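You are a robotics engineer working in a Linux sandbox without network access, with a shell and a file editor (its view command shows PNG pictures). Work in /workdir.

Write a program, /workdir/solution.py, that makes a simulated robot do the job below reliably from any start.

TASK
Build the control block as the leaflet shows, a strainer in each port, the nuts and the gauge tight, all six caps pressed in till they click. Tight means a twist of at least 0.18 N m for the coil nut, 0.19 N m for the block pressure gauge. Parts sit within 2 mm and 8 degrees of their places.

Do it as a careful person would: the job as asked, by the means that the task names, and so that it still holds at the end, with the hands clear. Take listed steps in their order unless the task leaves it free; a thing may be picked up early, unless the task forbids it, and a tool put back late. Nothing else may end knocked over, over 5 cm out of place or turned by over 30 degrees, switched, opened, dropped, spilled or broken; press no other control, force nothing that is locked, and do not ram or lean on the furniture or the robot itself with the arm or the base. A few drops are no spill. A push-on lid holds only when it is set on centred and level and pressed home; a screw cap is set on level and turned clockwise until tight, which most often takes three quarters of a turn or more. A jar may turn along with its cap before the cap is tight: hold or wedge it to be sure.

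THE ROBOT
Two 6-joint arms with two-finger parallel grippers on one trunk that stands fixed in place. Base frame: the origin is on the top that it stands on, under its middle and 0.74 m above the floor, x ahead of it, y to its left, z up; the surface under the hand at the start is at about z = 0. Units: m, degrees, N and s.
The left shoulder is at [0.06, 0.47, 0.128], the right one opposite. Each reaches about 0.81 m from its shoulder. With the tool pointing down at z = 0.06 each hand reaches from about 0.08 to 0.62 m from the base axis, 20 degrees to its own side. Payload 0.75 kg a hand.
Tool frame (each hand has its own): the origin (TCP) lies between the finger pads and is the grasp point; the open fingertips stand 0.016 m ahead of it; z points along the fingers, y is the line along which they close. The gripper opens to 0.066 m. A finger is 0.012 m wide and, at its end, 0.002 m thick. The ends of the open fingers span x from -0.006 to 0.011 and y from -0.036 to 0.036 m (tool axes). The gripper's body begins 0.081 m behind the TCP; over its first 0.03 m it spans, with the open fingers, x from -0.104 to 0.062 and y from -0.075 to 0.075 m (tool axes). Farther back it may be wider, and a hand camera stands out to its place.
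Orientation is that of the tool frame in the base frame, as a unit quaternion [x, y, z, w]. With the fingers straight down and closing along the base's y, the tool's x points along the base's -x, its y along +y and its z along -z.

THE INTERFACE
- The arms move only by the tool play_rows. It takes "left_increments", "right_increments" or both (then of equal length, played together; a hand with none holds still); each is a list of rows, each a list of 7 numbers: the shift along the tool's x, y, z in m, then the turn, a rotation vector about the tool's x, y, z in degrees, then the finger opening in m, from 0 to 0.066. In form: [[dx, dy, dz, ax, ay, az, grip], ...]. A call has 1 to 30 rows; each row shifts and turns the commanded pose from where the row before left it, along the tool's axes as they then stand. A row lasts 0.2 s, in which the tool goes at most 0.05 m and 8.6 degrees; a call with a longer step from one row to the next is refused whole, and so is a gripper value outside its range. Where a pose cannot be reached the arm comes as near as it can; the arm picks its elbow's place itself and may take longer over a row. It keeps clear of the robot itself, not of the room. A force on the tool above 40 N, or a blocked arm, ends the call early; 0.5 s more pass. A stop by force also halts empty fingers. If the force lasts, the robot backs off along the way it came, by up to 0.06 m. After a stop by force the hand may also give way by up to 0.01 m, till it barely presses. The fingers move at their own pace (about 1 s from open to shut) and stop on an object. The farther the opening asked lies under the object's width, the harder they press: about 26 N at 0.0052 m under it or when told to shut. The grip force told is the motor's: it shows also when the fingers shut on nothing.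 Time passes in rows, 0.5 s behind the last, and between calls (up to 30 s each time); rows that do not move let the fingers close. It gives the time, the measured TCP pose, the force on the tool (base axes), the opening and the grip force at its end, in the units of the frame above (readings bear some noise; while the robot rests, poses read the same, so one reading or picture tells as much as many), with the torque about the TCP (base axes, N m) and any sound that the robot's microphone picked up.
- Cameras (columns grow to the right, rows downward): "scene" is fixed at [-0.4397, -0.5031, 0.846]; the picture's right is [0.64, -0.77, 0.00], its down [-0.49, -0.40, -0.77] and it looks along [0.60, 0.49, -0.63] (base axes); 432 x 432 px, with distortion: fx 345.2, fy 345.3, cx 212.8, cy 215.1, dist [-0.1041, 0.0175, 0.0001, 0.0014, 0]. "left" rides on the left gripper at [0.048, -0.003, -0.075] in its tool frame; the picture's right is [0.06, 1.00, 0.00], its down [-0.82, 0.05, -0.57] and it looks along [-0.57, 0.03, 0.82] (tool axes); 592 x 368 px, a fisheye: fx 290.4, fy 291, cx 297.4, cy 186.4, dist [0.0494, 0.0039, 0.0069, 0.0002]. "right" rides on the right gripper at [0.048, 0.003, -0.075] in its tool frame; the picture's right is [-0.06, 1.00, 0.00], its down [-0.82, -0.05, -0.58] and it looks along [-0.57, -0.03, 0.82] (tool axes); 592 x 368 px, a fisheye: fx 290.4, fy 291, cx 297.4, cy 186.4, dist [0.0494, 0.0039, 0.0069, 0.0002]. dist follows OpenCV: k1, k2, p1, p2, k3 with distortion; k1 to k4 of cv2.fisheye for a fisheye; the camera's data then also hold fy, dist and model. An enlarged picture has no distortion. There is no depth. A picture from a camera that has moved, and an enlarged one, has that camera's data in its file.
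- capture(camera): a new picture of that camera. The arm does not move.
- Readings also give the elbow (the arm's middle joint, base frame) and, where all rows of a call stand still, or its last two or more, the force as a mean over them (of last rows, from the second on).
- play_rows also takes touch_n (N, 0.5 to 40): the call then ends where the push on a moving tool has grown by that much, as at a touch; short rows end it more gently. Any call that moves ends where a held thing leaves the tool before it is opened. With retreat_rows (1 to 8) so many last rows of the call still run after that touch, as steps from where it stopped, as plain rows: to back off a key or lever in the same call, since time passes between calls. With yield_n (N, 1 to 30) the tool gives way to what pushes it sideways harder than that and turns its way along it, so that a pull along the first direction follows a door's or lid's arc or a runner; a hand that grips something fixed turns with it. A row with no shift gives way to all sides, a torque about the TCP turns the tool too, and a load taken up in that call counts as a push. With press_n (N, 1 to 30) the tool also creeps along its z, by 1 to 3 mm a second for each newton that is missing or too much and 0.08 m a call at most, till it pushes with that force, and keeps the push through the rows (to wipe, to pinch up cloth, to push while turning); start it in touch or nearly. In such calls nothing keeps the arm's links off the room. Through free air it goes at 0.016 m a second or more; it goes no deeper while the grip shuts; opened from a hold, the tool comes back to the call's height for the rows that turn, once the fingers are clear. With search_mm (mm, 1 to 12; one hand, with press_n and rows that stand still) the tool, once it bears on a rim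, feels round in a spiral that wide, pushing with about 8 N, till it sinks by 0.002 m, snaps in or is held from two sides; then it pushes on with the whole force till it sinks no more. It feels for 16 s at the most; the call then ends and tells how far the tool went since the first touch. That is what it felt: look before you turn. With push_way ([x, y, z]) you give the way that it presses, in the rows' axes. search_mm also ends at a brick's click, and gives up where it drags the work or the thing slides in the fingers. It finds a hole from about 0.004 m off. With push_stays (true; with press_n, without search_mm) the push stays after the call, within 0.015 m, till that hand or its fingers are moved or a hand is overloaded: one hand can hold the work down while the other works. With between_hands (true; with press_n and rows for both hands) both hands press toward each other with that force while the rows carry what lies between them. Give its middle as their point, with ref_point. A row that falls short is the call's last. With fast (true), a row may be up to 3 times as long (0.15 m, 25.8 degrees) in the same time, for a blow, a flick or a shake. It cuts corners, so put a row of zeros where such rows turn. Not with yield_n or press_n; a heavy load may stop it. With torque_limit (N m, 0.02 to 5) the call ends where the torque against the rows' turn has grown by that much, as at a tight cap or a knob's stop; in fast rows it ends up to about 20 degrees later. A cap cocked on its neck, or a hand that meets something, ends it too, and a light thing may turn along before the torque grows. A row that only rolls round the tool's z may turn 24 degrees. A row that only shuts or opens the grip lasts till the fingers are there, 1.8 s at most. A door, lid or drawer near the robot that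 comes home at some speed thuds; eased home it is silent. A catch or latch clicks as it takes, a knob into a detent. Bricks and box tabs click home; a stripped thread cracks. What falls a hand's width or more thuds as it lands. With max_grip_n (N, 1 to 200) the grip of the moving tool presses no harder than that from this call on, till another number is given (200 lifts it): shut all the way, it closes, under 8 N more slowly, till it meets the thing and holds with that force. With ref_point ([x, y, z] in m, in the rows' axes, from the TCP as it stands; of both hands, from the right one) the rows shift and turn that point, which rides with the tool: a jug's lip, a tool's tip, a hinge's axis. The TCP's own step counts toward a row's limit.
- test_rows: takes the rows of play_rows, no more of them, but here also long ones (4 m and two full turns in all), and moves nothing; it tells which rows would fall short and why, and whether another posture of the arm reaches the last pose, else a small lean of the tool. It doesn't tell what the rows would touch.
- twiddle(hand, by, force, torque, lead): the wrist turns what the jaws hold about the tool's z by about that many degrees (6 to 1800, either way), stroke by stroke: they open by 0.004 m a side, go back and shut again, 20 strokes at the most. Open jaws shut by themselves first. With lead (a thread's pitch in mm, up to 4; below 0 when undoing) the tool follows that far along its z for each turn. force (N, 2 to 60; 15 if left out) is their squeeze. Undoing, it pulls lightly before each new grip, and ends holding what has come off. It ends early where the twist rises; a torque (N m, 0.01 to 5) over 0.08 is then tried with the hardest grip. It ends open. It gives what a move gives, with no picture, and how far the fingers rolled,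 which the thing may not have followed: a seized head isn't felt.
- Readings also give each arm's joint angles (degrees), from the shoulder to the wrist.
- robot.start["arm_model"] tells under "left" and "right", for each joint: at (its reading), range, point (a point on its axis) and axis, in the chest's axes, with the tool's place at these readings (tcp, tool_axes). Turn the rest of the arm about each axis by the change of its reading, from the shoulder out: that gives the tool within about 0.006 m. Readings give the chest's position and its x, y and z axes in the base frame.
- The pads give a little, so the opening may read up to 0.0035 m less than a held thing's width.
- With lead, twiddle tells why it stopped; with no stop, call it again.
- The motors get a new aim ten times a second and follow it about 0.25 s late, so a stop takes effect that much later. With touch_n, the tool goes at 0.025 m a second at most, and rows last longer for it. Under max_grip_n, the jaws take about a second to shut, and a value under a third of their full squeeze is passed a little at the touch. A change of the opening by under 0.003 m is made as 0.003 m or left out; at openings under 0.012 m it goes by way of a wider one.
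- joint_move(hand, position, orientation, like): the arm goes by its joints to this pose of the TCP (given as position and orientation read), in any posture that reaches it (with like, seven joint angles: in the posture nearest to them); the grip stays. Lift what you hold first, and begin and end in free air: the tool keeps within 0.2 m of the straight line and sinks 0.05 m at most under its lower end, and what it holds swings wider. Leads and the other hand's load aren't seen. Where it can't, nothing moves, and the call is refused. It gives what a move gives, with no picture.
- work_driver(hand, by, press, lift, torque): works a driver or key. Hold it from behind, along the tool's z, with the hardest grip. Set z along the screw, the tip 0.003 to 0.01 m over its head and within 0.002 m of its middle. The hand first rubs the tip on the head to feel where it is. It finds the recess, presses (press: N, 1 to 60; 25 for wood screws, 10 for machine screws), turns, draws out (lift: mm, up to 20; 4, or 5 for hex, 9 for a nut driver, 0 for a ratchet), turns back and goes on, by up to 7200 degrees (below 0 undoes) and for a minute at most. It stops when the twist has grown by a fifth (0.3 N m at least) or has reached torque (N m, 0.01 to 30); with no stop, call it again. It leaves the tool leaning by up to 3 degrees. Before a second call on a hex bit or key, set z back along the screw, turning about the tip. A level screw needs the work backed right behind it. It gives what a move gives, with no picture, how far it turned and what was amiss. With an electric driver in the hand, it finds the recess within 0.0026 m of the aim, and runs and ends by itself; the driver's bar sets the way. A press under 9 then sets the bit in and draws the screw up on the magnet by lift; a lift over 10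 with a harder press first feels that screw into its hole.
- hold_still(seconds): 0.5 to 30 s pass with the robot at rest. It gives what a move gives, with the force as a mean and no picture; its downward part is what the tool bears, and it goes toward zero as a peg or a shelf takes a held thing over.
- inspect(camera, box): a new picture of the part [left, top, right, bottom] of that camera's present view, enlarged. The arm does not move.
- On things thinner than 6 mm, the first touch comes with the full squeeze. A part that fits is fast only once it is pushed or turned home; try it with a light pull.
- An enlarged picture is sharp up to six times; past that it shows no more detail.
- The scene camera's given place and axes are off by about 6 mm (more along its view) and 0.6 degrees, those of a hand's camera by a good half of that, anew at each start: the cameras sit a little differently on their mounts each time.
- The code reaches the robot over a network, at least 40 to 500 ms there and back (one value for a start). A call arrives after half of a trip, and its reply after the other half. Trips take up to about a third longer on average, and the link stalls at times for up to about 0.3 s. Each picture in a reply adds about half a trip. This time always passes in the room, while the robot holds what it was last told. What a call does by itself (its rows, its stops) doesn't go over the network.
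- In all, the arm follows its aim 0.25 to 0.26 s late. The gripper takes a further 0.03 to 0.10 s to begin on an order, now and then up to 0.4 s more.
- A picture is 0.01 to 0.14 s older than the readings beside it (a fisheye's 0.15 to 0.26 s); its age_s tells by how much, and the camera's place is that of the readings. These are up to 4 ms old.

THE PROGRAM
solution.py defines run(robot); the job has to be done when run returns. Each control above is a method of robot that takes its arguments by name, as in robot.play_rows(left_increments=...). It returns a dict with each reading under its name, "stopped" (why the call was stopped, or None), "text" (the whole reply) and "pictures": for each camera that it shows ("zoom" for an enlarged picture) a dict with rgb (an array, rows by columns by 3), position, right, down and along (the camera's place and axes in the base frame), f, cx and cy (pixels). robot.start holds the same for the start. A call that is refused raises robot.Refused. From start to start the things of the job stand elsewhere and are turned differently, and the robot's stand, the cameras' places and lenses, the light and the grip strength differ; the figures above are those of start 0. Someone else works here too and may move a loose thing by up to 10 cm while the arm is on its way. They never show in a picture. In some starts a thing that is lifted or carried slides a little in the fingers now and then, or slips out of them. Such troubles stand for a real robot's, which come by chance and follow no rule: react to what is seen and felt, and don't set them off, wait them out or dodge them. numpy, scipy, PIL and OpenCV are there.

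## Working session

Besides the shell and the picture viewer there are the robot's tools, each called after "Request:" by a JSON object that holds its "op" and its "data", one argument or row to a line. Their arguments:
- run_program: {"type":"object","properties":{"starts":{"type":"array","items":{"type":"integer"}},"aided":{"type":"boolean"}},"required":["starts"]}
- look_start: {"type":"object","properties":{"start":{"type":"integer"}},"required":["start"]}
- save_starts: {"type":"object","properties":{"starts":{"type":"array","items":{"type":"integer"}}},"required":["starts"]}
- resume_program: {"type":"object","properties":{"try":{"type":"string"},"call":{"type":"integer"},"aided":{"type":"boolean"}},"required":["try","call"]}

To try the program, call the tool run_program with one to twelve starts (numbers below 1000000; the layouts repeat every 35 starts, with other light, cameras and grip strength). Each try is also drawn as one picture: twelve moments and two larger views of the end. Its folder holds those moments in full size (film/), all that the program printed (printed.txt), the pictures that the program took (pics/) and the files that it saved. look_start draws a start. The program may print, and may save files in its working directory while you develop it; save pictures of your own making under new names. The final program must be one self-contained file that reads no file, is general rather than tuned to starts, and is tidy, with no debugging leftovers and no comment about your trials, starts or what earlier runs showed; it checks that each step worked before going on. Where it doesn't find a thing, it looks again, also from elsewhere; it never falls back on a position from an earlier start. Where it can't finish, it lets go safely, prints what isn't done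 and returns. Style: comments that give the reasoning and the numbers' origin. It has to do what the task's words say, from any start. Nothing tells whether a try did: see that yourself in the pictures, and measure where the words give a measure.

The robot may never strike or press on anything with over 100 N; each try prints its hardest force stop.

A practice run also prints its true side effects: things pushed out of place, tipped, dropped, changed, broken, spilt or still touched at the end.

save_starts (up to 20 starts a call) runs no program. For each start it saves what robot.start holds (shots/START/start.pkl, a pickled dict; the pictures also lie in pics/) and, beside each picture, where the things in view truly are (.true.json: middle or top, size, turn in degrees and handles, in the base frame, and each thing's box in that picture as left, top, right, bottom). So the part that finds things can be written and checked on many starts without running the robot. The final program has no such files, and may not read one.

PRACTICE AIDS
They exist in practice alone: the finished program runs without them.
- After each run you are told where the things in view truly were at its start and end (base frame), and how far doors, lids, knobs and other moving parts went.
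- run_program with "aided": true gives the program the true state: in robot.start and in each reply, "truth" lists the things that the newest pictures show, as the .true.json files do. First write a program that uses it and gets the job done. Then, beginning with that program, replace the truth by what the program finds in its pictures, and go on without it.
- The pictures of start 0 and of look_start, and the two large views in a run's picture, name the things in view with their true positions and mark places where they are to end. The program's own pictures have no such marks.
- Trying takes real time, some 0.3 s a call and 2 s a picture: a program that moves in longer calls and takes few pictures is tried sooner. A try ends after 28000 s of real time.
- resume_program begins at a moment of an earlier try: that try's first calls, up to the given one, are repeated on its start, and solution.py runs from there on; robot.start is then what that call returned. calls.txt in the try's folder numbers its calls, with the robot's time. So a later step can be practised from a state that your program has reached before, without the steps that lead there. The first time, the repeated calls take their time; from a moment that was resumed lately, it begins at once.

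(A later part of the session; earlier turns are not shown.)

```bash
cd /workdir; cat dev/src/10_geom.py dev/src/25_parts.py
```

```text
import functools
import itertools
import re

import cv2
import numpy as np
from scipy.ndimage import gaussian_filter1d
from scipy.optimize import linear_sum_assignment
from scipy.sparse.csgraph import dijkstra
from scipy.spatial.transform import Rotation

MM = 0.001
DEG = np.pi / 180
EX, EY, EZ = np.eye(3)
norm = np.linalg.norm


class Setback(Exception):
    """A step did not go as planned; the caller looks again and retries."""


# ---------------------------------------------------------------- poses (4 x 4 matrices, or stacks of them)

def about(axis, angle):
    i, j = (axis + 1) % 3, (axis + 2) % 3
    R = np.zeros(np.shape(angle) + (3, 3))
    R[..., axis, axis] = 1
    R[..., i, i] = R[..., j, j] = np.cos(angle)
    R[..., j, i] = np.sin(angle)
    R[..., i, j] = -R[..., j, i]
    return R


rx, ry, rz = (functools.partial(about, axis) for axis in range(3))


def turn(rotvec):
    return cv2.Rodrigues(np.array(rotvec, float))[0]


def rotvec(R):
    return Rotation.from_matrix(R[:3, :3]).as_rotvec()


def pose(p=(0, 0, 0), R=np.eye(3)):
    T = np.zeros(np.broadcast_shapes(np.shape(p)[:-1], R.shape[:-2]) + (4, 4))
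    T[..., :3, :3], T[..., :3, 3], T[..., 3, 3] = R, p, 1
    return T


def inv(T):
    return pose(-T[:3, 3] @ T[:3, :3], T[:3, :3].T)


def apply(T, X):
    return np.asarray(X) @ T[:3, :3].T + T[:3, 3]


def nudge(x):
    """The pose made of a shift x[:3] and a rotation vector x[3:]."""
    return pose(x[:3], turn(x[3:]))


def offset(A, B):
    """Shift and rotation vector that lead from pose A to pose B, in A's axes."""
    D = inv(A) @ B
    return np.r_[D[:3, 3], rotvec(D)]


def moved(T, shift):
    return pose(T[..., :3, 3] + shift, T[..., :3, :3])


def pivoted(point, motion):
    """The motion, made about `point` instead of the origin."""
    return pose(point) @ motion @ pose(-np.asarray(point))


def unit(v):
    return np.asarray(v) / (norm(v, axis=-1, keepdims=True) + 1e-12)


def angle_between(a, b):
    return np.arccos(np.clip(unit(a) @ unit(b), -1, 1))


def swing(a, b):
    """The shortest rotation that takes direction a to direction b."""
    return turn(unit(np.cross(a, b)) * angle_between(a, b))


def heading(v):
    return np.arctan2(v[..., 1], v[..., 0])


def wrap(a):
    return (a + np.pi) % (2 * np.pi) - np.pi


def downward(yaw, lean=0.0):
    """Fingers down; the camera looks towards `yaw`, and `lean` tips the fingers that way too."""
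    return rz(yaw) @ ry(np.pi - lean)


# ---------------------------------------------------------------- arm kinematics
# Link lengths and joint ranges are those of robot.start["arm_model"]. The ranges keep a margin,
# and keep the elbow and the wrist from stretching out straight.

SIDE = {"left": -1.0, "right": 1.0}
UPPER_ARM, UPPER_ARM_BEND, FOREARM, HAND = 0.30592, 11.248 * DEG, 0.29986, 0.19972
JOINT_LOW = np.array([-170, -100, 19, -110, 12, -171]) * DEG
JOINT_HIGH = np.array([170, 68, 174, 110, 123, 171]) * DEG


def shoulder(hand):
    return np.array([0.06, -0.47 * SIDE[hand], 0.128])


def links(hand, q):
    """Elbow, wrist and tool pose for the joint angles q."""
    q = np.asarray(q).T
    waist = rz(q[0])
    elbow = shoulder(hand) + (waist @ ry(q[1] + UPPER_ARM_BEND))[..., 2] * UPPER_ARM
    fore = waist @ ry(q[1] + q[2])
    wrist = elbow + fore[..., 2] * FOREARM
    R = fore @ rz(q[3]) @ ry(q[4]) @ rz(q[5])
    return elbow, wrist, pose(wrist + R[..., 2] * HAND, R)


def forward(hand, q):
    return links(hand, q)[2]


def jacobian(hand, q, point=(0, 0, 0)):
    """How the tool's `point` moves with each joint."""
    X = forward(hand, q + np.eye(7, 6, -1) * 1e-5) @ np.r_[point, 1]
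    return (X[1:, :3] - X[0, :3]).T / 1e-5


def inverse(hand, T):
    """Joint angles (elbow up) for a tool pose; a stretched arm if it is out of reach."""
    w = T[..., :3, 3] - T[..., :3, 2] * HAND - shoulder(hand)
    bend = np.arccos(np.clip(((w * w).sum(-1) - UPPER_ARM ** 2 - FOREARM ** 2) / (2 * UPPER_ARM * FOREARM), -1, 1))
    lift = (np.arctan2(norm(w[..., :2], axis=-1), w[..., 2])
            - np.arctan2(FOREARM * np.sin(bend), UPPER_ARM + FOREARM * np.cos(bend)))
    M = ry(-lift - bend) @ rz(-heading(w)) @ T[..., :3, :3]
    return np.stack([heading(w), lift - UPPER_ARM_BEND, bend + UPPER_ARM_BEND, heading(M[..., 2]),
                     np.arccos(np.clip(M[..., 2, 2], -1, 1)), np.arctan2(M[..., 2, 1], -M[..., 2, 0])], -1)
# ---------------------------------------------------------------- the parts
# Sizes (mm) were measured in close hand-camera pictures. A part's frame has its origin in the
# middle of its foot and z along its axis, the way up in which it is fitted.

RAY_STEPS = np.r_[0.5, 1, 1.7, 2.5, np.arange(3.5, 14, 1.5), np.arange(15, 66, 3)] * MM


class Shape:
    """What all parts have in common.

    `tint` weighs red, green and blue so as to set the part off from the blue table and the grey
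    block, `turns` are the ways it can rest (upright first), `lumps` its convex pieces and
    `holds` the ways to take it: closing axis, width, pad point, and how far (degrees) the hand
    may be swung round that axis.
    """

    def __init__(self, name, colour, tint, turns, lumps, holds, polarity=1):
        self.name, self.colour, self.tint, self.polarity = name, colour, np.array(tint), polarity
        self.lumps, self.holds, self.corners = lumps, holds, np.concatenate(lumps)
        self.low, self.high = self.corners.min(0), self.corners.max(0)
        self.middle, self.span = (self.low + self.high) / 2, norm(self.high - self.low) / 2
        self.rests = [pose(-EZ * (self.corners @ R[2]).min() - R @ self.middle * (1, 1, 0), R) for R in turns]

    def outline(self, eye):
        """The edges seen from `eye`; those against the background use the part's tint."""
        X, along, outward, tint, sign = self.edges(eye).arrays()
        ray = unit(eye - X)
        sunk = np.where(self.inside(X), 4 * MM, 0)[:, None, None]  # the gauge's hub lies under its rim
        seen = ~self.inside(X[:, None] + (RAY_STEPS[:, None] + sunk) * ray[:, None]).any(1)
        X, along, outward, tint, sign, ray = (a[seen] for a in (X, along, outward, tint, sign, ray))
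        aside = unit(np.cross(ray, along))
        aside *= np.sign((aside * outward).sum(1))[:, None] * 0.25 * MM
        rim = ~self.inside((X + aside)[:, None] - RAY_STEPS[:, None] * ray[:, None]).any(1) & (sign == 0)
        return X, along, outward, np.where(rim[:, None], self.tint, tint), np.where(rim, self.polarity, sign)

    def spins(self, rest):
        """Whether the part looks the same however it is turned about the vertical."""
        return self.round and abs(self.rests[rest][2, 2]) > 0.99

    def fit(self, view, placing, spread, reaches):
        return Fit(view, self.outline, placing, spread, reaches, slack=1.5)


class Turned(Shape):
    """A round part: its (radius, height) profile, further (radius, height, polarity) circles,
    the height at which it is held and the tilts (degrees) at which it can lie."""
    round = True

    def __init__(self, name, colour, tint, profile, circles, held_at, tilts, polarity=1):
        self.profile = np.array(profile) * MM
        self.circles = [(r * MM, z * MM, sign) for r, z, sign in circles]
        self.radius, self.height = self.profile.max(0)
        r, z = self.profile.T
        self.levels = z + np.arange(len(z)) * 1e-7
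        ring = np.array([rz(a)[:, 0] for a in np.arange(24) * 15 * DEG])
        pieces = np.split(self.profile, np.flatnonzero(np.diff(z) == 0) + 1)
        lumps = [np.concatenate([ring * radius + EZ * level for radius, level in piece]) for piece in pieces]
        holds = [(EY, 2 * np.interp(held_at * MM, self.levels, r), EZ * held_at * MM, 180),
                 (EZ, self.height, EZ * self.height / 2, 0)]
        super().__init__(name, colour, tint, [ry(tilt * DEG) for tilt in (0, *tilts)], lumps, holds, polarity)

    def inside(self, X):
        radius = np.interp(X[..., 2], self.levels, self.profile[:, 0])
        return (norm(X[..., :2], axis=-1) < radius - 1e-4) & (X[..., 2] > 5e-5) & (X[..., 2] < self.height - 5e-5)

    def edges(self, eye):
        edges = Outline()
        chain = np.r_[[(0, 0)], self.profile, [(0, self.height)]]
        steps = unit(np.diff(chain, axis=0))
        for (r, z), before, after in zip(self.profile, steps, steps[1:]):
            if before[0] * after[1] > before[1] * after[0]:  # hollow corners show no clear edge
                edges.circle((0, 0, z), r, int(20 + 1.5 * r / MM), slope=heading((before + after)[::-1] * [1, -1]))
        for (r0, z0), (r1, z1) in zip(self.profile, self.profile[1:]):
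            if r0 == r1 and z1 - z0 > 3 * MM:
                edges.flanks(eye, EZ * z0, r0, z1 - z0, int((z1 - z0) / (1.5 * MM)))
        for r, z, sign in self.circles:
            edges.circle((0, 0, z), r, int(10 + 2.5 * r / MM), BRIGHT, sign)
        return edges


class Coil(Shape):
    """The coil: a body round the bore and a terminal block on its -x side."""
    round = False
    # middle x, half length, half width, corner radius, bottom, top
    BLOCKS = np.array([(0, 20, 18, 4.5, 0, 44), (-31, 12, 11.5, 2.5, 0, 28)]) * MM
    SOCKET = np.array([-31.5, 0, 28]) * MM
    BEVEL = 0.6 * MM

    def __init__(self):
        lumps = [np.array([(x + a * (length - c), b * (width - d), z) for a in (-1, 1) for b in (-1, 1)
                           for c, d in ((0, r / 2), (r / 2, 0)) for z in (z0, z1)])
                 for x, length, width, r, z0, z1 in self.BLOCKS]
        turns = [ry(a * DEG) for a in (0, 90, -90, 180)] + [rx(a * DEG) for a in (90, -90)]
        holds = [(EY, 0.036, EZ * 0.030, 180), (EX, 0.040, EZ * 0.037, 30), (EZ, 0.044, EZ * 0.022, 180)]
        super().__init__("coil", "black", -BRIGHT, turns, lumps, holds)

    def inside(self, X):
        found = False
        for x, length, width, r, z0, z1 in self.BLOCKS:
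            d = norm(np.maximum(np.abs(X[..., :2] - (x, 0)) - (length - r, width - r), 0), axis=-1) - r
            e = np.abs(X[..., 2] - (z0 + z1) / 2) - (z1 - z0) / 2
            found = found | ((d < -1e-4) & (e < -1e-4) & (d + e < -self.BEVEL - 1e-4))
        return found

    def edges(self, eye):
        edges = Outline()
        for x, length, width, r, z0, z1 in self.BLOCKS:
            for out, along, half, span in ((EX, EY, length, width), (EY, EX, width, length)):
                for side, (z, up), (a, b) in itertools.product((-1, 1), ((z0, -1), (z1, 1)), ((1, 0), (0, 1))):
                    middle = EX * x + side * out * (half - a * self.BEVEL) + EZ * (z - up * b * self.BEVEL)
                    edges.line(middle - along * (span - r), middle + along * (span - r),
                               side * out * (1 + b) + EZ * up * (1 + a), int(span / (2 * MM)))
            for a, b in itertools.product((-1, 1), (-1, 1)):
                edges.flanks(eye, np.array([x + a * (length - r), b * (width - r), z0 + MM]), r, z1 - z0 - 2 * MM, 10)
        for z in (0, 0.044):
            edges.circle((0, 0, z), 0.0069, 30, BRIGHT, -1)
        edges.circle(self.SOCKET, 0.0073, 30, BRIGHT, 1)
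        return edges


STRAINER = Turned("strainer", "metal", WARM, [(6.3, 0), (6.9, 0.6), (6.9, 21.4), (6.3, 22)],
                  [(4.9, 22, 0), (4.9, 0, 0)], 18, [90])
PORT_CAP = Turned("port cap", "red", (1, -1, 0),
                  [(5.8, 0), (7, 1.2), (7, 8), (13, 8), (13, 10.5), (10, 10.5), (10, 23), (9, 24)],
                  [], 18.5, [48.6, 103.5, 180])
GAUGE = Turned("gauge", "metal", (1, 0, -0.5),
               [(5.3, 0), (6.1, 0.8), (6.1, 17.2), (8, 17.2), (8, 27), (23.4, 27), (24.3, 27.9), (24.3, 47.4),
                (24.3, 50), (23.8, 50.5)], [(22.2, 50.5, 0), (1.8, 48.8, -1)], 41, [56, 90, 180], polarity=0)
SPACER = Turned("spacer", "green", (-0.7, 1.4, -0.7), [(13.6, 0), (14, 0.4), (14, 8.6), (13.6, 9)],
                [(7.7, 9, 0), (7.7, 0, 0)], 6, [90])
COIL = Coil()
NUT = Turned("nut", "metal", WARM, [(12.6, 0), (13.2, 0.6), (13.2, 13.4), (12.6, 14)],
             [(6.8, 14, 0), (6.8, 0, 0)], 7, [90])
TERMINAL_CAP = Turned("terminal cap", "yellow", (0.4, 0.4, -0.8),
                      [(5.8, 0), (7, 1.2), (7, 8), (9.5, 8), (9.5, 22.6), (8.1, 24)], [], 17, [90, 180])
SHAPES = [STRAINER, PORT_CAP, GAUGE, SPACER, COIL, NUT, TERMINAL_CAP]
```

```bash
cd /workdir; cat dev/src/20_vision.py
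```

```text
# ---------------------------------------------------------------- fitting outlines to pictures

# Weights of red, green and blue that make a picture's brightness, and its contrast to blue.
BRIGHT, WARM = np.full(3, 1 / 3), np.array([1.0, 0.0, -1.0])


class View:
    """An enlarged (pinhole) picture of a hand camera with the readings that belong to it."""

    def __init__(self, picture, arm):
        self.arm, self.q = arm, arm.q.copy()
        self.f, self.centre = picture["f"], np.array([picture["cx"], picture["cy"]])
        self.told = inv(arm.reading) @ camera_pose(picture)
        self.rgb = cv2.GaussianBlur(np.asarray(picture["rgb"], np.uint8), (0, 0), 0.6)
        self.size = len(self.rgb)
        self.hidden = self.fingers = self.cover(finger_corners(arm.width, arm.mount_doubt), self.in_tool)

    @property
    def in_tool(self):
        return self.arm.mount @ self.told

    @property
    def camera(self):
        return self.arm.tool_at(self.q) @ self.in_tool

    def pixels(self, Y):
        return Y[..., :2] / Y[..., 2:] * self.f + self.centre

    def on_level(self, uv, z):
        """Where the rays through pixels meet the level z, and their depth there."""
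        camera, uv = self.camera, np.asarray(uv)
        ray = np.concatenate([(uv - self.centre) / self.f, np.ones_like(uv[..., :1])], -1) @ camera[:3, :3].T
        depth = (z - camera[2, 3]) / np.minimum(ray[..., 2], -1e-6)
        return camera[:3, 3] + depth[..., None] * ray, depth

    def cover(self, lumps, camera):
        """The pixels that convex lumps (each given by its corners) cover, seen from `camera`."""
        mask, near, seen_from = np.zeros((self.size, self.size), np.uint8), 4 * MM, inv(camera)
        for corners in lumps:
            Y = apply(seen_from, corners)
            a, b = Y[Y[:, 2] > near][:, None], Y[Y[:, 2] <= near]
            if len(a):
                cut = a + (b - a) * (a[..., 2:] - near) / (a[..., 2:] - b[:, 2:])
                uv = self.pixels(np.r_[a[:, 0], cut.reshape(-1, 3)])
                cv2.fillConvexPoly(mask, cv2.convexHull(np.round(uv * 4).astype(np.int32)), 1, cv2.LINE_8, 2)
        return mask


def camera_pose(picture):
    u, _, vt = np.linalg.svd(np.stack([picture["right"], picture["down"], picture["along"]], 1))
    return pose(picture["position"], u @ vt)


def finger_corners(width, grow):
    """The two wedge-shaped fingers in the tool frame, as measured in the hand cameras' pictures."""
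    return [[(x * (half + grow), side * (width / 2 + y), z)
             for z, half, inner, outer in ((0.016 + grow, 0.005, 0.0, 0.003), (-0.045, 0.027, 0.006, 0.027))
             for x in (-1, 1) for y in (inner - grow, outer + grow)] for side in (-1, 1)]


class Outline:
    """Points on a thing's edges with their tangent, outward side, colour weights and polarity."""

    def __init__(self):
        self.pieces = []

    def add(self, points, along, outward, tint, sign):
        count = len(points)
        self.pieces.append((points, np.broadcast_to(along, (count, 3)), np.broadcast_to(outward, (count, 3)),
                            np.broadcast_to(tint, (count, 3)), np.full(count, sign)))

    def circle(self, centre, radius, count, tint=BRIGHT, sign=0, slope=0.0):
        a = (np.arange(count) + 0.5) * 2 * np.pi / count
        out = np.stack([np.cos(a), np.sin(a), 0 * a], 1)
        self.add(np.asarray(centre) + radius * out, np.cross(EZ, out),
                 out * np.cos(slope) + EZ * np.sin(slope), tint, sign)

    def line(self, a, b, outward, count, tint=BRIGHT, sign=0):
        a, b = np.array(a, float), np.array(b, float)
        self.add(a + (np.arange(count)[:, None] + 0.5) / count * (b - a), unit(b - a), outward, tint, sign)

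    def flanks(self, eye, foot, radius, height, count, tint=BRIGHT, sign=0):
        """The two lines where an upright cylinder's side turns away from the eye."""
        d = (eye - foot)[:2]
        if norm(d) > radius * 1.05:
            for side in (-1, 1):
                out = rz(heading(d) + side * np.arccos(radius / norm(d)))[:, 0]
                self.line(foot + out * radius, foot + out * radius + EZ * height, out, count, tint, sign)

    def arrays(self):
        return [np.concatenate(column) for column in zip(*self.pieces)]


def behind_box(eye, X, low, high):
    d = X - eye
    d = np.where(np.abs(d) < 1e-9, 1e-9, d)
    t0, t1 = (np.array(low) - eye) / d, (np.array(high) - eye) / d
    return np.maximum(np.minimum(t0, t1).max(1), 0) < np.minimum(np.maximum(t0, t1).min(1), 1)


def behind_cylinder(eye, X, centre, radius, z0, z1):
    d = X - eye
    dz = np.where(np.abs(d[:, 2]) < 1e-9, 1e-9, d[:, 2])
    ta, tb = (z0 - eye[2]) / dz, (z1 - eye[2]) / dz
    first, last = np.maximum(np.minimum(ta, tb), 0), np.minimum(np.maximum(ta, tb), 1)
    e = eye[:2] - np.array(centre[:2])
    t = np.clip(-(d[:, :2] @ e) / ((d[:, :2] ** 2).sum(1) + 1e-12), first, last)
    return (first < last) & (norm(e + t[:, None] * d[:, :2], axis=1) < radius)


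def edge_candidates(view, uv, normal, tint, sign, reach):
    """Offsets (px) and strengths of the three best edges across each outline point."""
    s = np.arange(-reach - 3, reach + 3.01, 0.5, dtype=np.float32)
    sideways = normal[:, ::-1] * [-1, 1]
    profile = 0
    for k in (-1.5, 0, 1.5):
        at = (uv[:, None] + s[:, None] * normal[:, None] + k * sideways[:, None]).astype(np.float32)
        profile = profile + cv2.remap(view.rgb, at, None, cv2.INTER_LINEAR, borderMode=cv2.BORDER_REPLICATE) / 3
    profile = (profile * tint[:, None]).sum(2)
    drop = -2 * gaussian_filter1d(profile, 1.4, axis=1, order=1)
    drop = np.where(sign[:, None] == 0, np.abs(drop), drop * sign[:, None])
    a, b, c = drop[:, 5:-7], drop[:, 6:-6], drop[:, 7:-5]
    peak = np.where((b > a) & (b >= c) & (b > 2.0), b, 0)
    best = np.argsort(-peak, 1)[:, :3]
    a, b, c, peak = (np.take_along_axis(m, best, 1) for m in (a, b, c, peak))
    return s[6:-6][best] + 0.25 * (a - c) / np.minimum(a - 2 * b + c, -1e-6) * (peak > 0), peak


def visible_outline(view, outline, T):
    X, along, outward, tint, sign = outline(inv(T)[:3, 3])
    ahead = apply(T, X)[:, 2] > 0.02
    X, along, outward, tint, sign = (a[ahead] for a in (X, along, outward, tint, sign))
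    uv = view.pixels(apply(T, X))
    normal = unit(view.pixels(apply(T, X + 1e-4 * along)) - uv)[:, ::-1] * [1, -1]
    normal *= np.sign(((view.pixels(apply(T, X + 1e-4 * outward)) - uv) * normal).sum(1))[:, None]
    at = np.clip(uv, 0, view.size - 1).astype(int)
    seen = (uv > 5).all(1) & (uv < view.size - 6).all(1) & (view.hidden[at[:, 1], at[:, 0]] == 0)
    return X[seen], uv[seen], normal[seen], tint[seen], sign[seen]


class Fit:
    """Moves a model until its outline lies on the picture's edges.

    placing(x) is the model's pose in the camera's frame and `spread` the doubt in each number of
    x. The search across the outline narrows through `reaches` (px). `share` is the part of the
    outline that ends within a pixel of an edge, `information` the weight of the result.
    """

    def __init__(self, view, outline, placing, spread, reaches, slack=1.0):
        spread = np.asarray(spread, float)
        self.x, self.count, self.share, self.score = np.zeros(len(spread)), 0, 0.0, 0.0
        for reach in reaches:
            self.T = placing(self.x)
            X, uv, normal, tint, sign = visible_outline(view, outline, self.T)
            if len(X) < 8:
                return
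            found, strength = edge_candidates(view, uv, normal, tint, sign, reach)
            J = np.array([((view.pixels(apply(placing(self.x + d), X)) - uv) * normal).sum(1) / 1e-5
                          for d in np.eye(len(spread)) * 1e-5]).T
            trust = strength / (strength + 8) * np.sqrt(strength / (strength.max(1, keepdims=True) + 1e-6))
            step = np.zeros(len(spread))
            for sigma in np.geomspace(reach / 1.5, max(reach / 5, 0.45 * slack), 6):
                w = trust * np.exp(-0.5 * ((found - (J @ step)[:, None]) / sigma) ** 2)
                w /= (w.sum(1, keepdims=True) + 0.1) * 4 * sigma ** 2
                self.information = J.T @ (J * w.sum(1)[:, None])
                step = np.linalg.solve(self.information + np.diag(spread ** -2),
                                       J.T @ (w * found).sum(1) - self.x / spread ** 2)
            self.x = self.x + step
        self.T = placing(self.x)
        gap = np.where(strength > 3, np.abs(found - (J @ step)[:, None]), 99).min(1) / slack
        self.count, self.share = int((gap < 1).sum()), float((gap < 1).mean())
        self.score = float(np.exp(-gap ** 2).mean())


# ---------------------------------------------------------------- the block
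# Measured in hand-camera pictures; origin under the body's middle, x from the ports to the rail.

BLOCK_TOP, STEM_TOP = 0.056, 0.127
PORTS = [np.array([-0.036, -0.0024 + 0.065 * k, BLOCK_TOP]) for k in (1, 0, -1)]
STEMS = [np.array([0.0252, 0.0302 + 0.065 * k, BLOCK_TOP]) for k in (1, 0, -1)]
GAUGE_HOLE = np.array([0.025, -0.102, BLOCK_TOP])
HOLES = np.array(PORTS + [GAUGE_HOLE])


def block_outline(eye):
    edges, chamfer = Outline(), 1.1 * MM
    for port in PORTS:
        edges.circle(port, 0.0072, 24, BRIGHT, -1)
    edges.circle(GAUGE_HOLE, 0.00645, 24, BRIGHT, -1)
    for stem in STEMS:
        edges.circle((*stem[:2], STEM_TOP), 0.00645, 16, BRIGHT, 1)
        edges.flanks(eye, stem + EZ * 0.012, 0.0065, 0.039, 8)
    for axis, side in itertools.product((0, 1), (-1, 1)):
        out, along, count = side * np.eye(3)[axis], np.eye(3)[1 - axis], (50, 20)[axis]
        half, length = (0.055, 0.135)[axis], (0.129, 0.049)[axis]
        beyond = (eye @ out - half) / (eye[2] - BLOCK_TOP)
        middle = (out * (half - chamfer) + EZ * BLOCK_TOP if beyond < -1
                  else out * half + EZ * (BLOCK_TOP - chamfer if beyond < 0 else 0.012))
        edges.line(middle - along * length, middle + along * length, out, count, WARM, 1)
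        half, length = (0.0649, 0.1598)[axis], (0.156, 0.061)[axis]
        middle = out * half + EZ * (0.012 if eye @ out < half else 0)
        edges.line(middle - along * length, middle + along * length, out, count, BRIGHT, -1)
    for x, y in itertools.product((-0.054, 0.054), (-0.149, 0.149)):
        edges.circle((x, y, 0.012), 0.0075, 12, BRIGHT, 1)
    if eye[0] < 0.036:
        edges.line((0.0461, -0.059, BLOCK_TOP), (0.0461, 0.1247, BLOCK_TOP), -EX, 30, BRIGHT, -1)
    columns = edges.arrays()
    X = columns[0] + unit(eye - columns[0]) * 0.003
    hidden = (behind_box(eye, X, (-0.0535, -0.1335, 0), (0.0535, 0.1335, BLOCK_TOP - 0.0002))
              | behind_box(eye, X, (0.0464, -0.06, 0), (0.05, 0.126, 0.079)))
    for stem in STEMS:
        hidden |= behind_cylinder(eye, X, stem, 0.0062, 0, STEM_TOP - 0.0003)
        hidden |= behind_cylinder(eye, X, stem, 0.015, 0, BLOCK_TOP + 0.007)
    return [column[~hidden] for column in columns]


def fit_block(view, guess, shift, tilt, reaches):
    """Fits the block, starting from its pose `guess` in the camera's frame."""
    pivot = pose((0, 0, 0.15))
    rest = inv(pivot) @ guess
    fit = Fit(view, block_outline, lambda x: pivot @ nudge(x) @ rest, [shift] * 3 + [tilt] * 3, reaches)
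    fit.pivot = pivot
    return fit


def search_block(view):
    """Finds the block without a prior: any two dark ellipses may be two of its four holes."""
    bright = view.rgb.mean(2).astype(np.uint8)
    dark = bright < 0.45 * cv2.morphologyEx(bright, cv2.MORPH_CLOSE, np.ones((61, 61), np.uint8))
    holes = []
    for contour in cv2.findContours(dark.astype(np.uint8), cv2.RETR_LIST, cv2.CHAIN_APPROX_NONE)[0]:
        if len(contour) >= 16:
            uv, (short, long), _ = cv2.fitEllipse(contour)
            place, depth = view.on_level(uv, BLOCK_TOP)
            if (short > 4 and abs(cv2.contourArea(contour) / (np.pi * short * long / 4) - 1) < 0.06
                    and 0.008 < np.sqrt(short * long) * depth / view.f < 0.02):
                holes.append(place)
    guesses = []
    for (a, b), (m, n) in itertools.product(itertools.combinations(holes, 2), itertools.permutations(HOLES, 2)):
        yaw = wrap(heading(b - a) - heading(n - m))
        if abs(norm(a - b) / norm(m - n) - 1) < 0.12 and abs(yaw) < 40 * DEG:  # the ports face the robot
            T = pose((a + b) / 2 - rz(yaw) @ (m + n) / 2, rz(yaw))
            gaps = norm(apply(T, HOLES)[:, None] - holes, axis=2).min(1)
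            guesses.append((np.minimum(gaps, 0.02).sum(), T))
    best = None
    for _, T in sorted(guesses, key=lambda guess: guess[0])[:12]:
        fit = fit_block(view, inv(view.camera) @ T, 0.02, 0.06, (14, 10, 6, 3, 2))
        if best is None or fit.count > best.count:
            best = fit
        if best.share > 0.8 and best.count > 120:
            break
    return best if best is not None and best.share > 0.65 and best.count > 100 else None


class Calibration:
    """Explains all sightings of the block by its place and by errors in each arm.

    The task tells that a hand lies some millimetres and 2 to 6 degrees from its reading, and that
    a camera is a little off its mount. An offset in each joint, of the camera and of the arm's
    base account for that to about 0.2 mm; ARM_SPREAD is how large these are expected to be.
    """
    ARM_SPREAD = np.r_[np.array([1, 1, 1.5, 3, 3, 3]) * DEG, [3.5 * MM] * 3, [0.35 * DEG] * 3,
                       [5 * MM, 5 * MM, 2.5 * MM], [0.45 * DEG] * 2]
    NOISE = np.diag(np.r_[[0.15 * MM] * 3, [0.04 * DEG] * 3] ** 2)
    FOOT = 0.7 * MM  # the origin of the block's outline lies that far over the table

    def __init__(self, arms):
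        self.arms, self.sightings, self.block = arms, [], None
        self.x = np.zeros(3 + len(self.ARM_SPREAD) * len(arms))

    def add(self, view, fit):
        doubt = np.linalg.inv(fit.information + np.eye(6)) + self.NOISE
        self.sightings.append((view.arm, view.q, view.told @ fit.pivot,
                               inv(fit.T) @ fit.pivot, np.linalg.cholesky(np.linalg.inv(doubt)).T))
        if self.block is None:
            block = view.camera @ fit.T
            self.x[:3] = *block[:2, 3], heading(block[:, 0])
        errors = norm(self.solve()[-6 * len(self.sightings):].reshape(-1, 6), axis=1)
        if errors.max() > 12:  # far beyond the noise: that outline was fitted wrongly
            del self.sightings[errors.argmax()]
            self.solve()

    def solve(self):
        for _ in range(4):
            misfit = self.misfit(self.x)
            J = np.array([self.misfit(self.x + d) - misfit for d in np.eye(len(self.x)) * 1e-6]).T / 1e-6
            step = np.linalg.lstsq(J, -misfit, rcond=None)[0]
            self.x = self.x + step
            if np.abs(step).max() < 0.003:
                break
        return self.misfit(self.x)

    def misfit(self, x):
        """Hands the errors x to the arms and returns how badly they fit the priors and sightings."""
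        self.block, errors = pose((*x[:2], self.FOOT), rz(x[2])), x[3:].reshape(len(self.arms), -1)
        for arm, error in zip(self.arms, errors):
            arm.offsets, arm.mount = error[:6], pivoted(arm.lens[:3, 3], nudge(error[6:12]))
            arm.base = pivoted(shoulder(arm.hand) * (1, 1, 0), nudge(np.r_[error[12:], 0]))
        rows = [(errors / self.ARM_SPREAD).ravel()]
        for arm, q, told, seen, weight in self.sightings:
            D = inv(self.block @ seen) @ arm.tool_at(q) @ arm.mount @ told
            rows.append(weight @ np.r_[D[:3, 3], cv2.Rodrigues(D[:3, :3])[0].ravel()])
        return np.concatenate(rows)
```

```bash
cd /workdir; cat dev/src/30_arm.py dev/src/40_room.py
```

```text
# ---------------------------------------------------------------- one arm

OPEN = 0.066
PAD = np.array([0, 0, 0.012])  # the tapered fingers touch near their ends, this far ahead of the TCP
WIDE_VIEW = (126, 0, 466, 340)  # the part of a hand camera's picture that the gripper's body leaves free


class Arm:
    """Moves one arm to true poses. `q`, `reading` and `aim` are in the robot's own, uncorrected terms."""

    # Friction and weight make each joint stop short of its aim, so the aim has to lie this far beyond
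    # it on the way down (first row) and up. SAG adds to that for each metre that the arm stands out
    # from the joint. These are measured values to start from; hop() keeps them up.
    LAG = np.array([[-0.3, 0.32, -0.3, 0, -0.07, -0.28], [0.3, 0.33, 0.15, 0, -0.05, 0.28]]) * DEG
    SAG = np.array([[0, -4.7, -2.2, 0, 0, 0], [0, -1.6, -0.9, 0, 0, 0]]) * DEG
    FINE = np.array([0.05, 0.1, 0.1, 0.1, 0.15, 0.4]) * DEG  # a joint that moves less has no clear way
    STIFFNESS = np.array([43, 265, 227, 78, 37, 10.4])  # N m per radian that a joint is held off its aim

    def __init__(self, robot, hand):
        self.robot, self.hand, self.lag = robot, hand, self.LAG.copy()
        self.offsets, self.base, self.mount, self.mount_doubt = np.zeros(6), np.eye(4), np.eye(4), 5 * MM
        self.load = None  # the part in the fingers, with its pose in the tool frame
        self.berth = 0.126  # test_rows lets the hand come about this near to the arm's own foot
        self.sounds = []
        self.read(robot.start)
        self.aim, self.grip = self.reading, OPEN
        picture = robot.start["pictures"][hand]
        self.lens = inv(self.reading) @ camera_pose(picture)
        self.focal, self.centre = picture["f"], np.array([picture["cx"], picture["cy"]])
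        self.frame = np.array(picture["rgb"].shape[1::-1])

    def read(self, reply):
        def get(name):
            return reply[f"{self.hand}_{name}"]
        self.reading = pose(get("position"), Rotation.from_quat(get("orientation")).as_matrix())
        self.angles, self.width = get("joint angles"), get("gripper_width")
        # The quaternion and the joint angles are both rounded to about 0.1 degrees; the position is finer.
        side, q = SIDE[self.hand], inverse(self.hand, self.reading)
        J = 10 * jacobian(self.hand, q)
        self.q = q + np.linalg.solve(1.3 * np.eye(6) + J.T @ J, np.delete(self.angles, 2) * (side, 1, 1, side, 1, side) * DEG - q)
        self.twist = -np.array(get("wrist_torque")) @ self.reading[:3, 2]  # against a clockwise turn
        self.sounds += [line for line in reply.get("text", "").splitlines() if "heard" in line]

    def tool_at(self, q):
        return self.base @ forward(self.hand, q + self.offsets)

    @property
    def tool(self):
        return self.tool_at(self.q)

    def joints_for(self, T):
        return inverse(self.hand, inv(self.base) @ T) - self.offsets

    def allows(self, q):
        return ((q > JOINT_LOW) & (q < JOINT_HIGH)).all(-1) & (q[..., 2] + self.offsets[2] > JOINT_LOW[2])

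    def look(self, point=None, radius=0.06):
        """A wide view, or one that is enlarged to show `radius` around a point."""
        box = WIDE_VIEW
        if point is not None:
            Y = apply(inv(self.tool @ self.mount @ self.lens), point)
            half = np.clip(self.focal * radius / norm(Y), 60, 170)
            middle = self.centre + self.focal * angle_between(Y, EZ) * unit(Y[:2])  # a fisheye maps angles
            middle = np.clip(middle, half, self.frame - half)
            box = np.r_[middle - half, middle + half]
        picture = self.robot.inspect(camera=self.hand, box=[int(edge) for edge in box])["pictures"]["zoom"]
        return View(picture, self)

    def send(self, rows, **options):
        """Plays rows; returns why the robot stopped early, if it did."""
        try:
            reply = self.robot.play_rows(**{f"{self.hand}_increments": rows}, **options)
        except self.robot.Refused as refusal:
            return f"refused: {refusal}"
        self.read(reply)
        return reply["stopped"]

    def play(self, aims):
        for first in range(0, len(aims), 30):
            rows = []
            for aim in aims[first:first + 30]:
                step = offset(self.aim, aim)
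                rows.append([*map(float, step[:3]), *map(float, step[3:] / DEG), self.grip])
                self.aim = aim
            stopped = self.send(rows)
            if stopped:
                self.sync()
                raise Setback(stopped)

    def set_grip(self, width):
        self.grip = float(np.clip(width, 0, OPEN))
        self.play([self.aim])

    def holding(self):
        """Whether there is still something between the fingers."""
        self.send([[0.0] * 7])
        return self.width > 0.005

    def snapped(self):
        """Whether a cap was heard to snap in, and not to pop out again."""
        return re.findall("snap|pop", " ".join(self.sounds))[-1:] == ["snap"]

    def admits(self, T):
        """Whether the robot's own check lets the tool go straight to T."""
        step = offset(self.aim, forward(self.hand, self.lagged(self.joints_for(T), 0)))
        row = [*map(float, step[:3]), *map(float, step[3:] / DEG), self.grip]
        return "robot's body" not in self.robot.test_rows(**{f"{self.hand}_increments": [row]})["text"]

    def by_joints(self, aim):
        """A joint move to the aim; returns why the robot stopped early, if it did."""
        reply = self.robot.joint_move(hand=self.hand, position=aim[:3, 3].tolist(), like=self.angles,
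                                      orientation=Rotation.from_matrix(aim[:3, :3]).as_quat().tolist())
        self.aim = aim
        self.read(reply)
        return reply["stopped"]

    def sync(self):
        """Makes the robot's commanded pose known again after a stop."""
        try:
            self.by_joints(forward(self.hand, self.lagged(self.q, 0)))
        except self.robot.Refused:
            self.aim = self.reading  # a stop leaves it at the measured pose

    def lagged(self, target, way):
        """The joint aim that brings the joints to `target` when they come from the side `way`."""
        forearm = FOREARM * np.sin(target[1] + target[2])
        lag = self.lag + self.SAG * (0, UPPER_ARM * np.sin(target[1] + UPPER_ARM_BEND) + forearm, forearm, 0, 0, 0)
        return target + lag.mean(0) + (lag[1] - lag[0]) / 2 * way

    def steps(self, waypoints, stride=0.035):
        """Aims along straight joint-space legs, each within a row's limits, easing in and out."""
        path = np.array([inverse(self.hand, self.aim), *waypoints])
        path[:, 2] = np.maximum(path[:, 2], UPPER_ARM_BEND + 4 * DEG)
        fine = np.concatenate([np.linspace(a, b, 12)[:-1] for a, b in zip(path, path[1:])] + [path[-1:]])
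        tools = forward(self.hand, fine)
        cost = [offset(a, b) for a, b in zip(tools, tools[1:])]
        cost = np.r_[0, np.cumsum([max(norm(c[:3]) / stride, norm(c[3:]) / (7 * DEG)) + 1e-9 for c in cost])]
        marks = np.linspace(0, cost[-1], int(np.ceil(cost[-1])) + 1)
        if len(marks) > 2:
            marks = np.sort(np.r_[marks, marks[1] / 3, marks[-1] - marks[1] / 3])
        aims = list(forward(self.hand, np.transpose([np.interp(marks[1:], cost, column) for column in fine.T])))
        return aims + aims[-1:]

    def follow(self, waypoints):
        path = [self.q, *waypoints]
        self.play(self.steps([self.lagged(b, np.clip((b - a) / DEG, -1, 1)) for a, b in zip(path, path[1:])]))

    def glide(self, T, step=0.012):
        """Moves the tool along a straight line to T."""
        start = self.tool
        count = int(np.ceil(norm(T[:3, 3] - start[:3, 3]) / step + 1e-9))
        way = np.clip((self.joints_for(T) - self.q) / self.FINE, -1, 1)
        line = [self.joints_for(start @ nudge(offset(start, T) * k / count)) for k in range(1, count + 1)]
        self.play(self.steps([self.lagged(q, way) for q in line], step * 1.01))

    def rise(self, height):
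        """Lifts the tool straight up, as far towards `height` as the arm reaches."""
        heights = np.linspace(height, 0, 10)
        self.glide(moved(self.tool, EZ * heights[self.allows(self.joints_for(
            moved(self.tool, EZ * heights[:, None]))).argmax()]))

    def hop(self, T, free=True):
        """A short move to T by the joints, which lands twice as closely as rows do.

        If it ends in free air, the lag is learnt from it: mostly from what exceeds the usual scatter.
        """
        target = self.joints_for(T)
        way = np.clip((target - self.q) / self.FINE, -1, 1)
        try:
            stopped = self.by_joints(forward(self.hand, self.lagged(target, way)))
        except self.robot.Refused:
            return self.glide(T)
        if stopped:
            self.sync()
            raise Setback(stopped)
        record('hop', self.hand, target, way, self.lagged(target, way), self.q, free, self.load and self.load.shape.name)  #D
        if free:
            short = np.clip(target - self.q, -0.7 * DEG, 0.7 * DEG)
            short = 0.8 * short - 0.6 * np.clip(short, -0.25 * DEG, 0.25 * DEG)
            self.lag += short * (1, 1, 1, 0.5, 0.5, 0.5) * np.array([way == -1, way == 1])
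            self.lag = np.clip(self.lag, self.LAG - DEG, self.LAG + DEG)

    def settle(self, T, tolerance, rise, point=PAD, tries=6):
        """Comes down to T, again and again till the readings put the tool's `point` where T would.

        Small corrections get lost in the joints' friction, while a fresh way down lands within about
        0.4 mm sideways. Returns what is still missing.
        """
        for n in range(tries):
            if n or (self.tool - T)[2, 3] < 3 * MM:
                self.hop(moved(T, EZ * 7 * MM))
            self.hop(T)
            miss, ease = apply(T, point) - apply(self.tool, point), 1 + 0.15 * n
            if norm(miss[:2]) < tolerance * ease and abs(miss[2]) < rise * ease:
                break
        self.tries = n + 1  #D
        if norm(miss[:2]) > 2.5 * MM or abs(miss[2]) > 5 * MM:
            raise Setback("the hand does not get to its place")
        return miss

    def push(self, forces, point):
        """Bears down at the tool's `point` with one of the forces after the other, till something snaps.

        Each joint's aim is set off by as much as its share of the load bends it. An aim that merely
        lies lower would tilt the soft arm and push aslant.
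        """
        rest = self.q
        bend = -jacobian(self.hand, rest + self.offsets, point)[2] / self.STIFFNESS
        way = np.clip(5 * bend / self.FINE, -1, 1)
        start = apply(self.tool, point)  #D
        for force in forces:
            if self.snapped():
                break
            self.play(self.steps([self.lagged(rest, way) + force * bend], 0.004))
            note('push', force, apply(self.tool, point) - start, np.round((self.q - rest) / DEG, 1).tolist(), STATE['reply'][self.hand + '_wrist_force'], self.sounds)  #D
        self.play(self.steps([self.lagged(self.q, way)], 0.01))  # eases off without pulling

    def roll(self, by, step=22 * DEG, **options):
        """Turns the last joint alone, clockwise as seen from behind; returns why it stopped early."""
        count = int(abs(by) / step) + 1
        stopped = self.send([[0, 0, 0, 0, 0, float(by / count / DEG), self.grip]] * count, **options)
        self.aim = self.aim @ pose(R=rz(by))
        if stopped:
            self.sync()
        return stopped
# ---------------------------------------------------------------- keeping clear of things

class Solid:
    """A box, or a cylinder about its own z if it is round."""

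    def __init__(self, T, low, high, round=False):
        low, high = np.array(low, float), np.array(high, float)
        self.half, self.round = (high - low) / 2, round
        self.middle = apply(T, (low + high) / 2)
        self.axes = T[:3, :3]
        ring = ([rz(a)[:2, 0] * 1.04 for a in np.arange(12) * 30 * DEG] if round
                else itertools.product((-1, 1), (-1, 1)))
        self.corners = self.middle + (np.array([(x, y, z) for x, y in ring for z in (-1, 1)]) * self.half) @ self.axes.T
        self.low, self.high = self.corners.min(0), self.corners.max(0)
        self.corners[:, 2] = np.maximum(self.corners[:, 2], 0)  # what lies under the table hides nothing

    def distance(self, X):
        Y = np.abs((X - self.middle) @ self.axes)
        if self.round:
            d = [np.hypot(Y[..., 0], Y[..., 1]) - self.half[0], Y[..., 2] - self.half[2]]
        else:
            d = [Y[..., k] - self.half[k] for k in range(3)]
        return np.sqrt(sum(np.maximum(e, 0) ** 2 for e in d)) + np.minimum(np.maximum.reduce(d), 0)


def post(T, foot, radius, height):
    return Solid(T, np.array(foot) - (radius, radius, 0), np.array(foot) + (radius, radius, height), round=True)


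def block_solids(T):
    solids = [Solid(T, (-0.055, -0.135, 0), (0.055, 0.135, BLOCK_TOP)),
              Solid(T, (-0.065, -0.160, 0), (0.065, 0.160, 0.012)),
              Solid(T, (0.046, -0.060, 0), (0.052, 0.126, 0.080))]
    solids += [post(T, (x, y, 0), 0.0075, 0.020) for x in (-0.054, 0.054) for y in (-0.149, 0.149)]
    solids += [post(T, stem, radius, height) for stem in STEMS for radius, height in ((0.0065, 0.071), (0.014, 0.007))]
    return solids


LEAFLET_FOOT, RACK_SIZE = (0.19, 0.42), (0.06, 0.19)


def leaflet_solids(T):
    """The leaflet's board leans back by 30 degrees from the front edge of its foot; props stand behind it."""
    board = T @ pose((-LEAFLET_FOOT[0] / 2, 0, 0.002), ry(30 * DEG))
    return [Solid(board, (-0.002, -0.212, 0), (0.16, 0.212, 0.335))]


def rack_solids(T):
    return [Solid(T, (-0.031, -0.096, 0), (0.031, 0.096, 0.021))]


def robot_solids():
    """The camera pole and the two arm bases, 5 mm stouter than they are, as no picture has placed them."""
    here = np.eye(4)
    return [post(here, (0, 0, 0), 0.036, 1.0), post(here, (0, 0, 0), 0.055, 0.085)] + [
        post(here, (*shoulder(hand)[:2], 0), radius, height)
        for hand in SIDE for radius, height in ((0.113, 0.02), (0.075, 0.16))]


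def finger_balls(width):
    """Balls (x, y, z, radius) in the tool frame that cover the fingers."""
    balls = []
    for z in (0.0145, 0.011, 0.006, 0.0, -0.007, -0.015, -0.024, -0.034, -0.046, -0.060, -0.074):
        half = np.interp(z, (-0.075, -0.045, 0.016), (0.022, 0.027, 0.0055))
        inner, outer = np.interp(z, (-0.055, 0.016), (0.007, 0)), np.interp(z, (-0.04, 0.016), (0.026, 0.003))
        radius = (outer - inner) / 2
        for x in np.linspace(radius - half, half - radius, 3):
            balls += [(x, side * (width / 2 + inner + radius), z, radius * 1.1) for side in (-1, 1)]
    return np.array(balls)


# The fingers' rail, the bracket on the -x side, the camera on the +x side and the wrist.
BODY_BALLS = np.array(
    [(x, y, -0.093, 0.018) for x in (-0.012, 0.012) for y in np.linspace(-0.066, 0.066, 7)]
    + [(x, y, z, 0.02) for x, z in ((-0.098, -0.110), (-0.075, -0.112), (-0.100, -0.130), (-0.05, -0.125))
       for y in (-0.01, 0.01)]
    + [(0.05, 0, -0.08, 0.019), (0.045, 0, -0.105, 0.02)] + [(0, 0, z, 0.045) for z in (-0.13, -0.165, -0.2)])
WIDE_HAND = np.r_[finger_balls(OPEN), BODY_BALLS]


def clearance(arm, q, balls, solids):
    """For each row of joint angles, the least gap (up to 4 cm) of the forearm and the tool's balls to the solids."""
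    elbow, wrist, tool = links(arm.hand, q + arm.offsets)
    X = np.concatenate([balls[:, :3] @ tool[:, :3, :3].swapaxes(1, 2) + tool[:, None, :3, 3],
                        np.linspace(wrist, elbow, 7, axis=1)], 1)
    X, radius = apply(arm.base, X), np.r_[balls[:, 3], [0.04] * 7]
    low, high = (X - radius[:, None]).min(1) - 0.04, (X + radius[:, None]).max(1) + 0.04
    gap = np.full(len(q), 0.04)
    for solid in solids:
        near = ((low < solid.high) & (high > solid.low)).all(1)
        if near.any():
            gap[near] = np.minimum(gap[near], (solid.distance(X[near]) - radius).min(1))
    return gap


def level_slab(top):
    return Solid(np.eye(4), (-2, -2, -1), (2, 2, top))


def within_reach(arm, T):
    """T, with the fingers leaned away from the shoulder as little as makes it reachable."""
    across = unit(np.cross(T[:3, 3] - shoulder(arm.hand), EZ))
    for lean in np.arange(0, 60, 3) * DEG:
        leaned = pose(T[:3, 3], turn(across * lean) @ T[:3, :3])
        q = arm.joints_for(leaned)
        if q[2] > JOINT_LOW[2] + 8 * DEG and q[4] < JOINT_HIGH[4] - 2 * DEG:
            return leaned
    return T


LEVERS = np.array([0.6, 0.6, 0.45, 0.2, 0.25, 0.12])  # metres that a radian of each joint moves the hand at most


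def plan_route(arm, goal, solids, balls):
    """Joint waypoints from here to the pose `goal`: the shortest free way through a set of way stations.

    The arm trails its aim by up to about 15 mm, so the margin is 18 mm once the ends are left.
    """
    ends = np.array([arm.q, arm.joints_for(goal)])
    if not arm.allows(ends[1]):
        raise Setback("a pose is out of reach")
    snug = clearance(arm, ends, balls, solids) - 2 * MM

    def free(q):
        away = np.abs(q[:, None] - ends) @ LEVERS
        margin = np.minimum((snug + 0.1 * np.maximum(away - 0.03, 0)).min(1), 0.018)
        return clearance(arm, q, balls, solids) >= margin

    def passable(a, b):
        return free(np.linspace(a, b, 2 + int(np.abs(b - a) @ LEVERS / 0.012))).all()

    if passable(*ends):
        return [ends[1]]
    stations = [arm.joints_for(within_reach(arm, moved(T, EZ * height)))
                for T in (arm.tool, goal) for height in (0.025, 0.05, 0.08, 0.12, 0.17, 0.23)]
    for x, y, z in itertools.product((0.18, 0.27, 0.38), (0.12, 0.25, 0.4), (0.11, 0.19, 0.28)):
        q = arm.joints_for(within_reach(arm, pose((x, -y * SIDE[arm.hand], z), downward(0))))
        stations += [np.r_[q[:5], roll] for roll in (*ends[:, 5], 0)]
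    stations = np.array(stations)
    stations = np.r_[ends, stations[arm.allows(stations) & free(stations)]]
    length, checked = norm((stations[:, None] - stations) * LEVERS, axis=2) + 0.02, set()
    for _ in range(400):  # legs are checked only when the shortest way wants them
        previous, route = dijkstra(length, indices=0, return_predecessors=True)[1], [1]
        while route[0] > 0:
            route.insert(0, previous[route[0]])
        if route[0] < 0:
            break
        for leg in set(zip(route, route[1:])) - checked:
            checked.add(leg)
            if not passable(*stations[list(leg)]):
                length[leg] = length[leg[::-1]] = np.inf
        if np.isfinite(length[route[:-1], route[1:]]).all():
            return list(stations[route[1:]])
    raise Setback("no free way for the arm")
```

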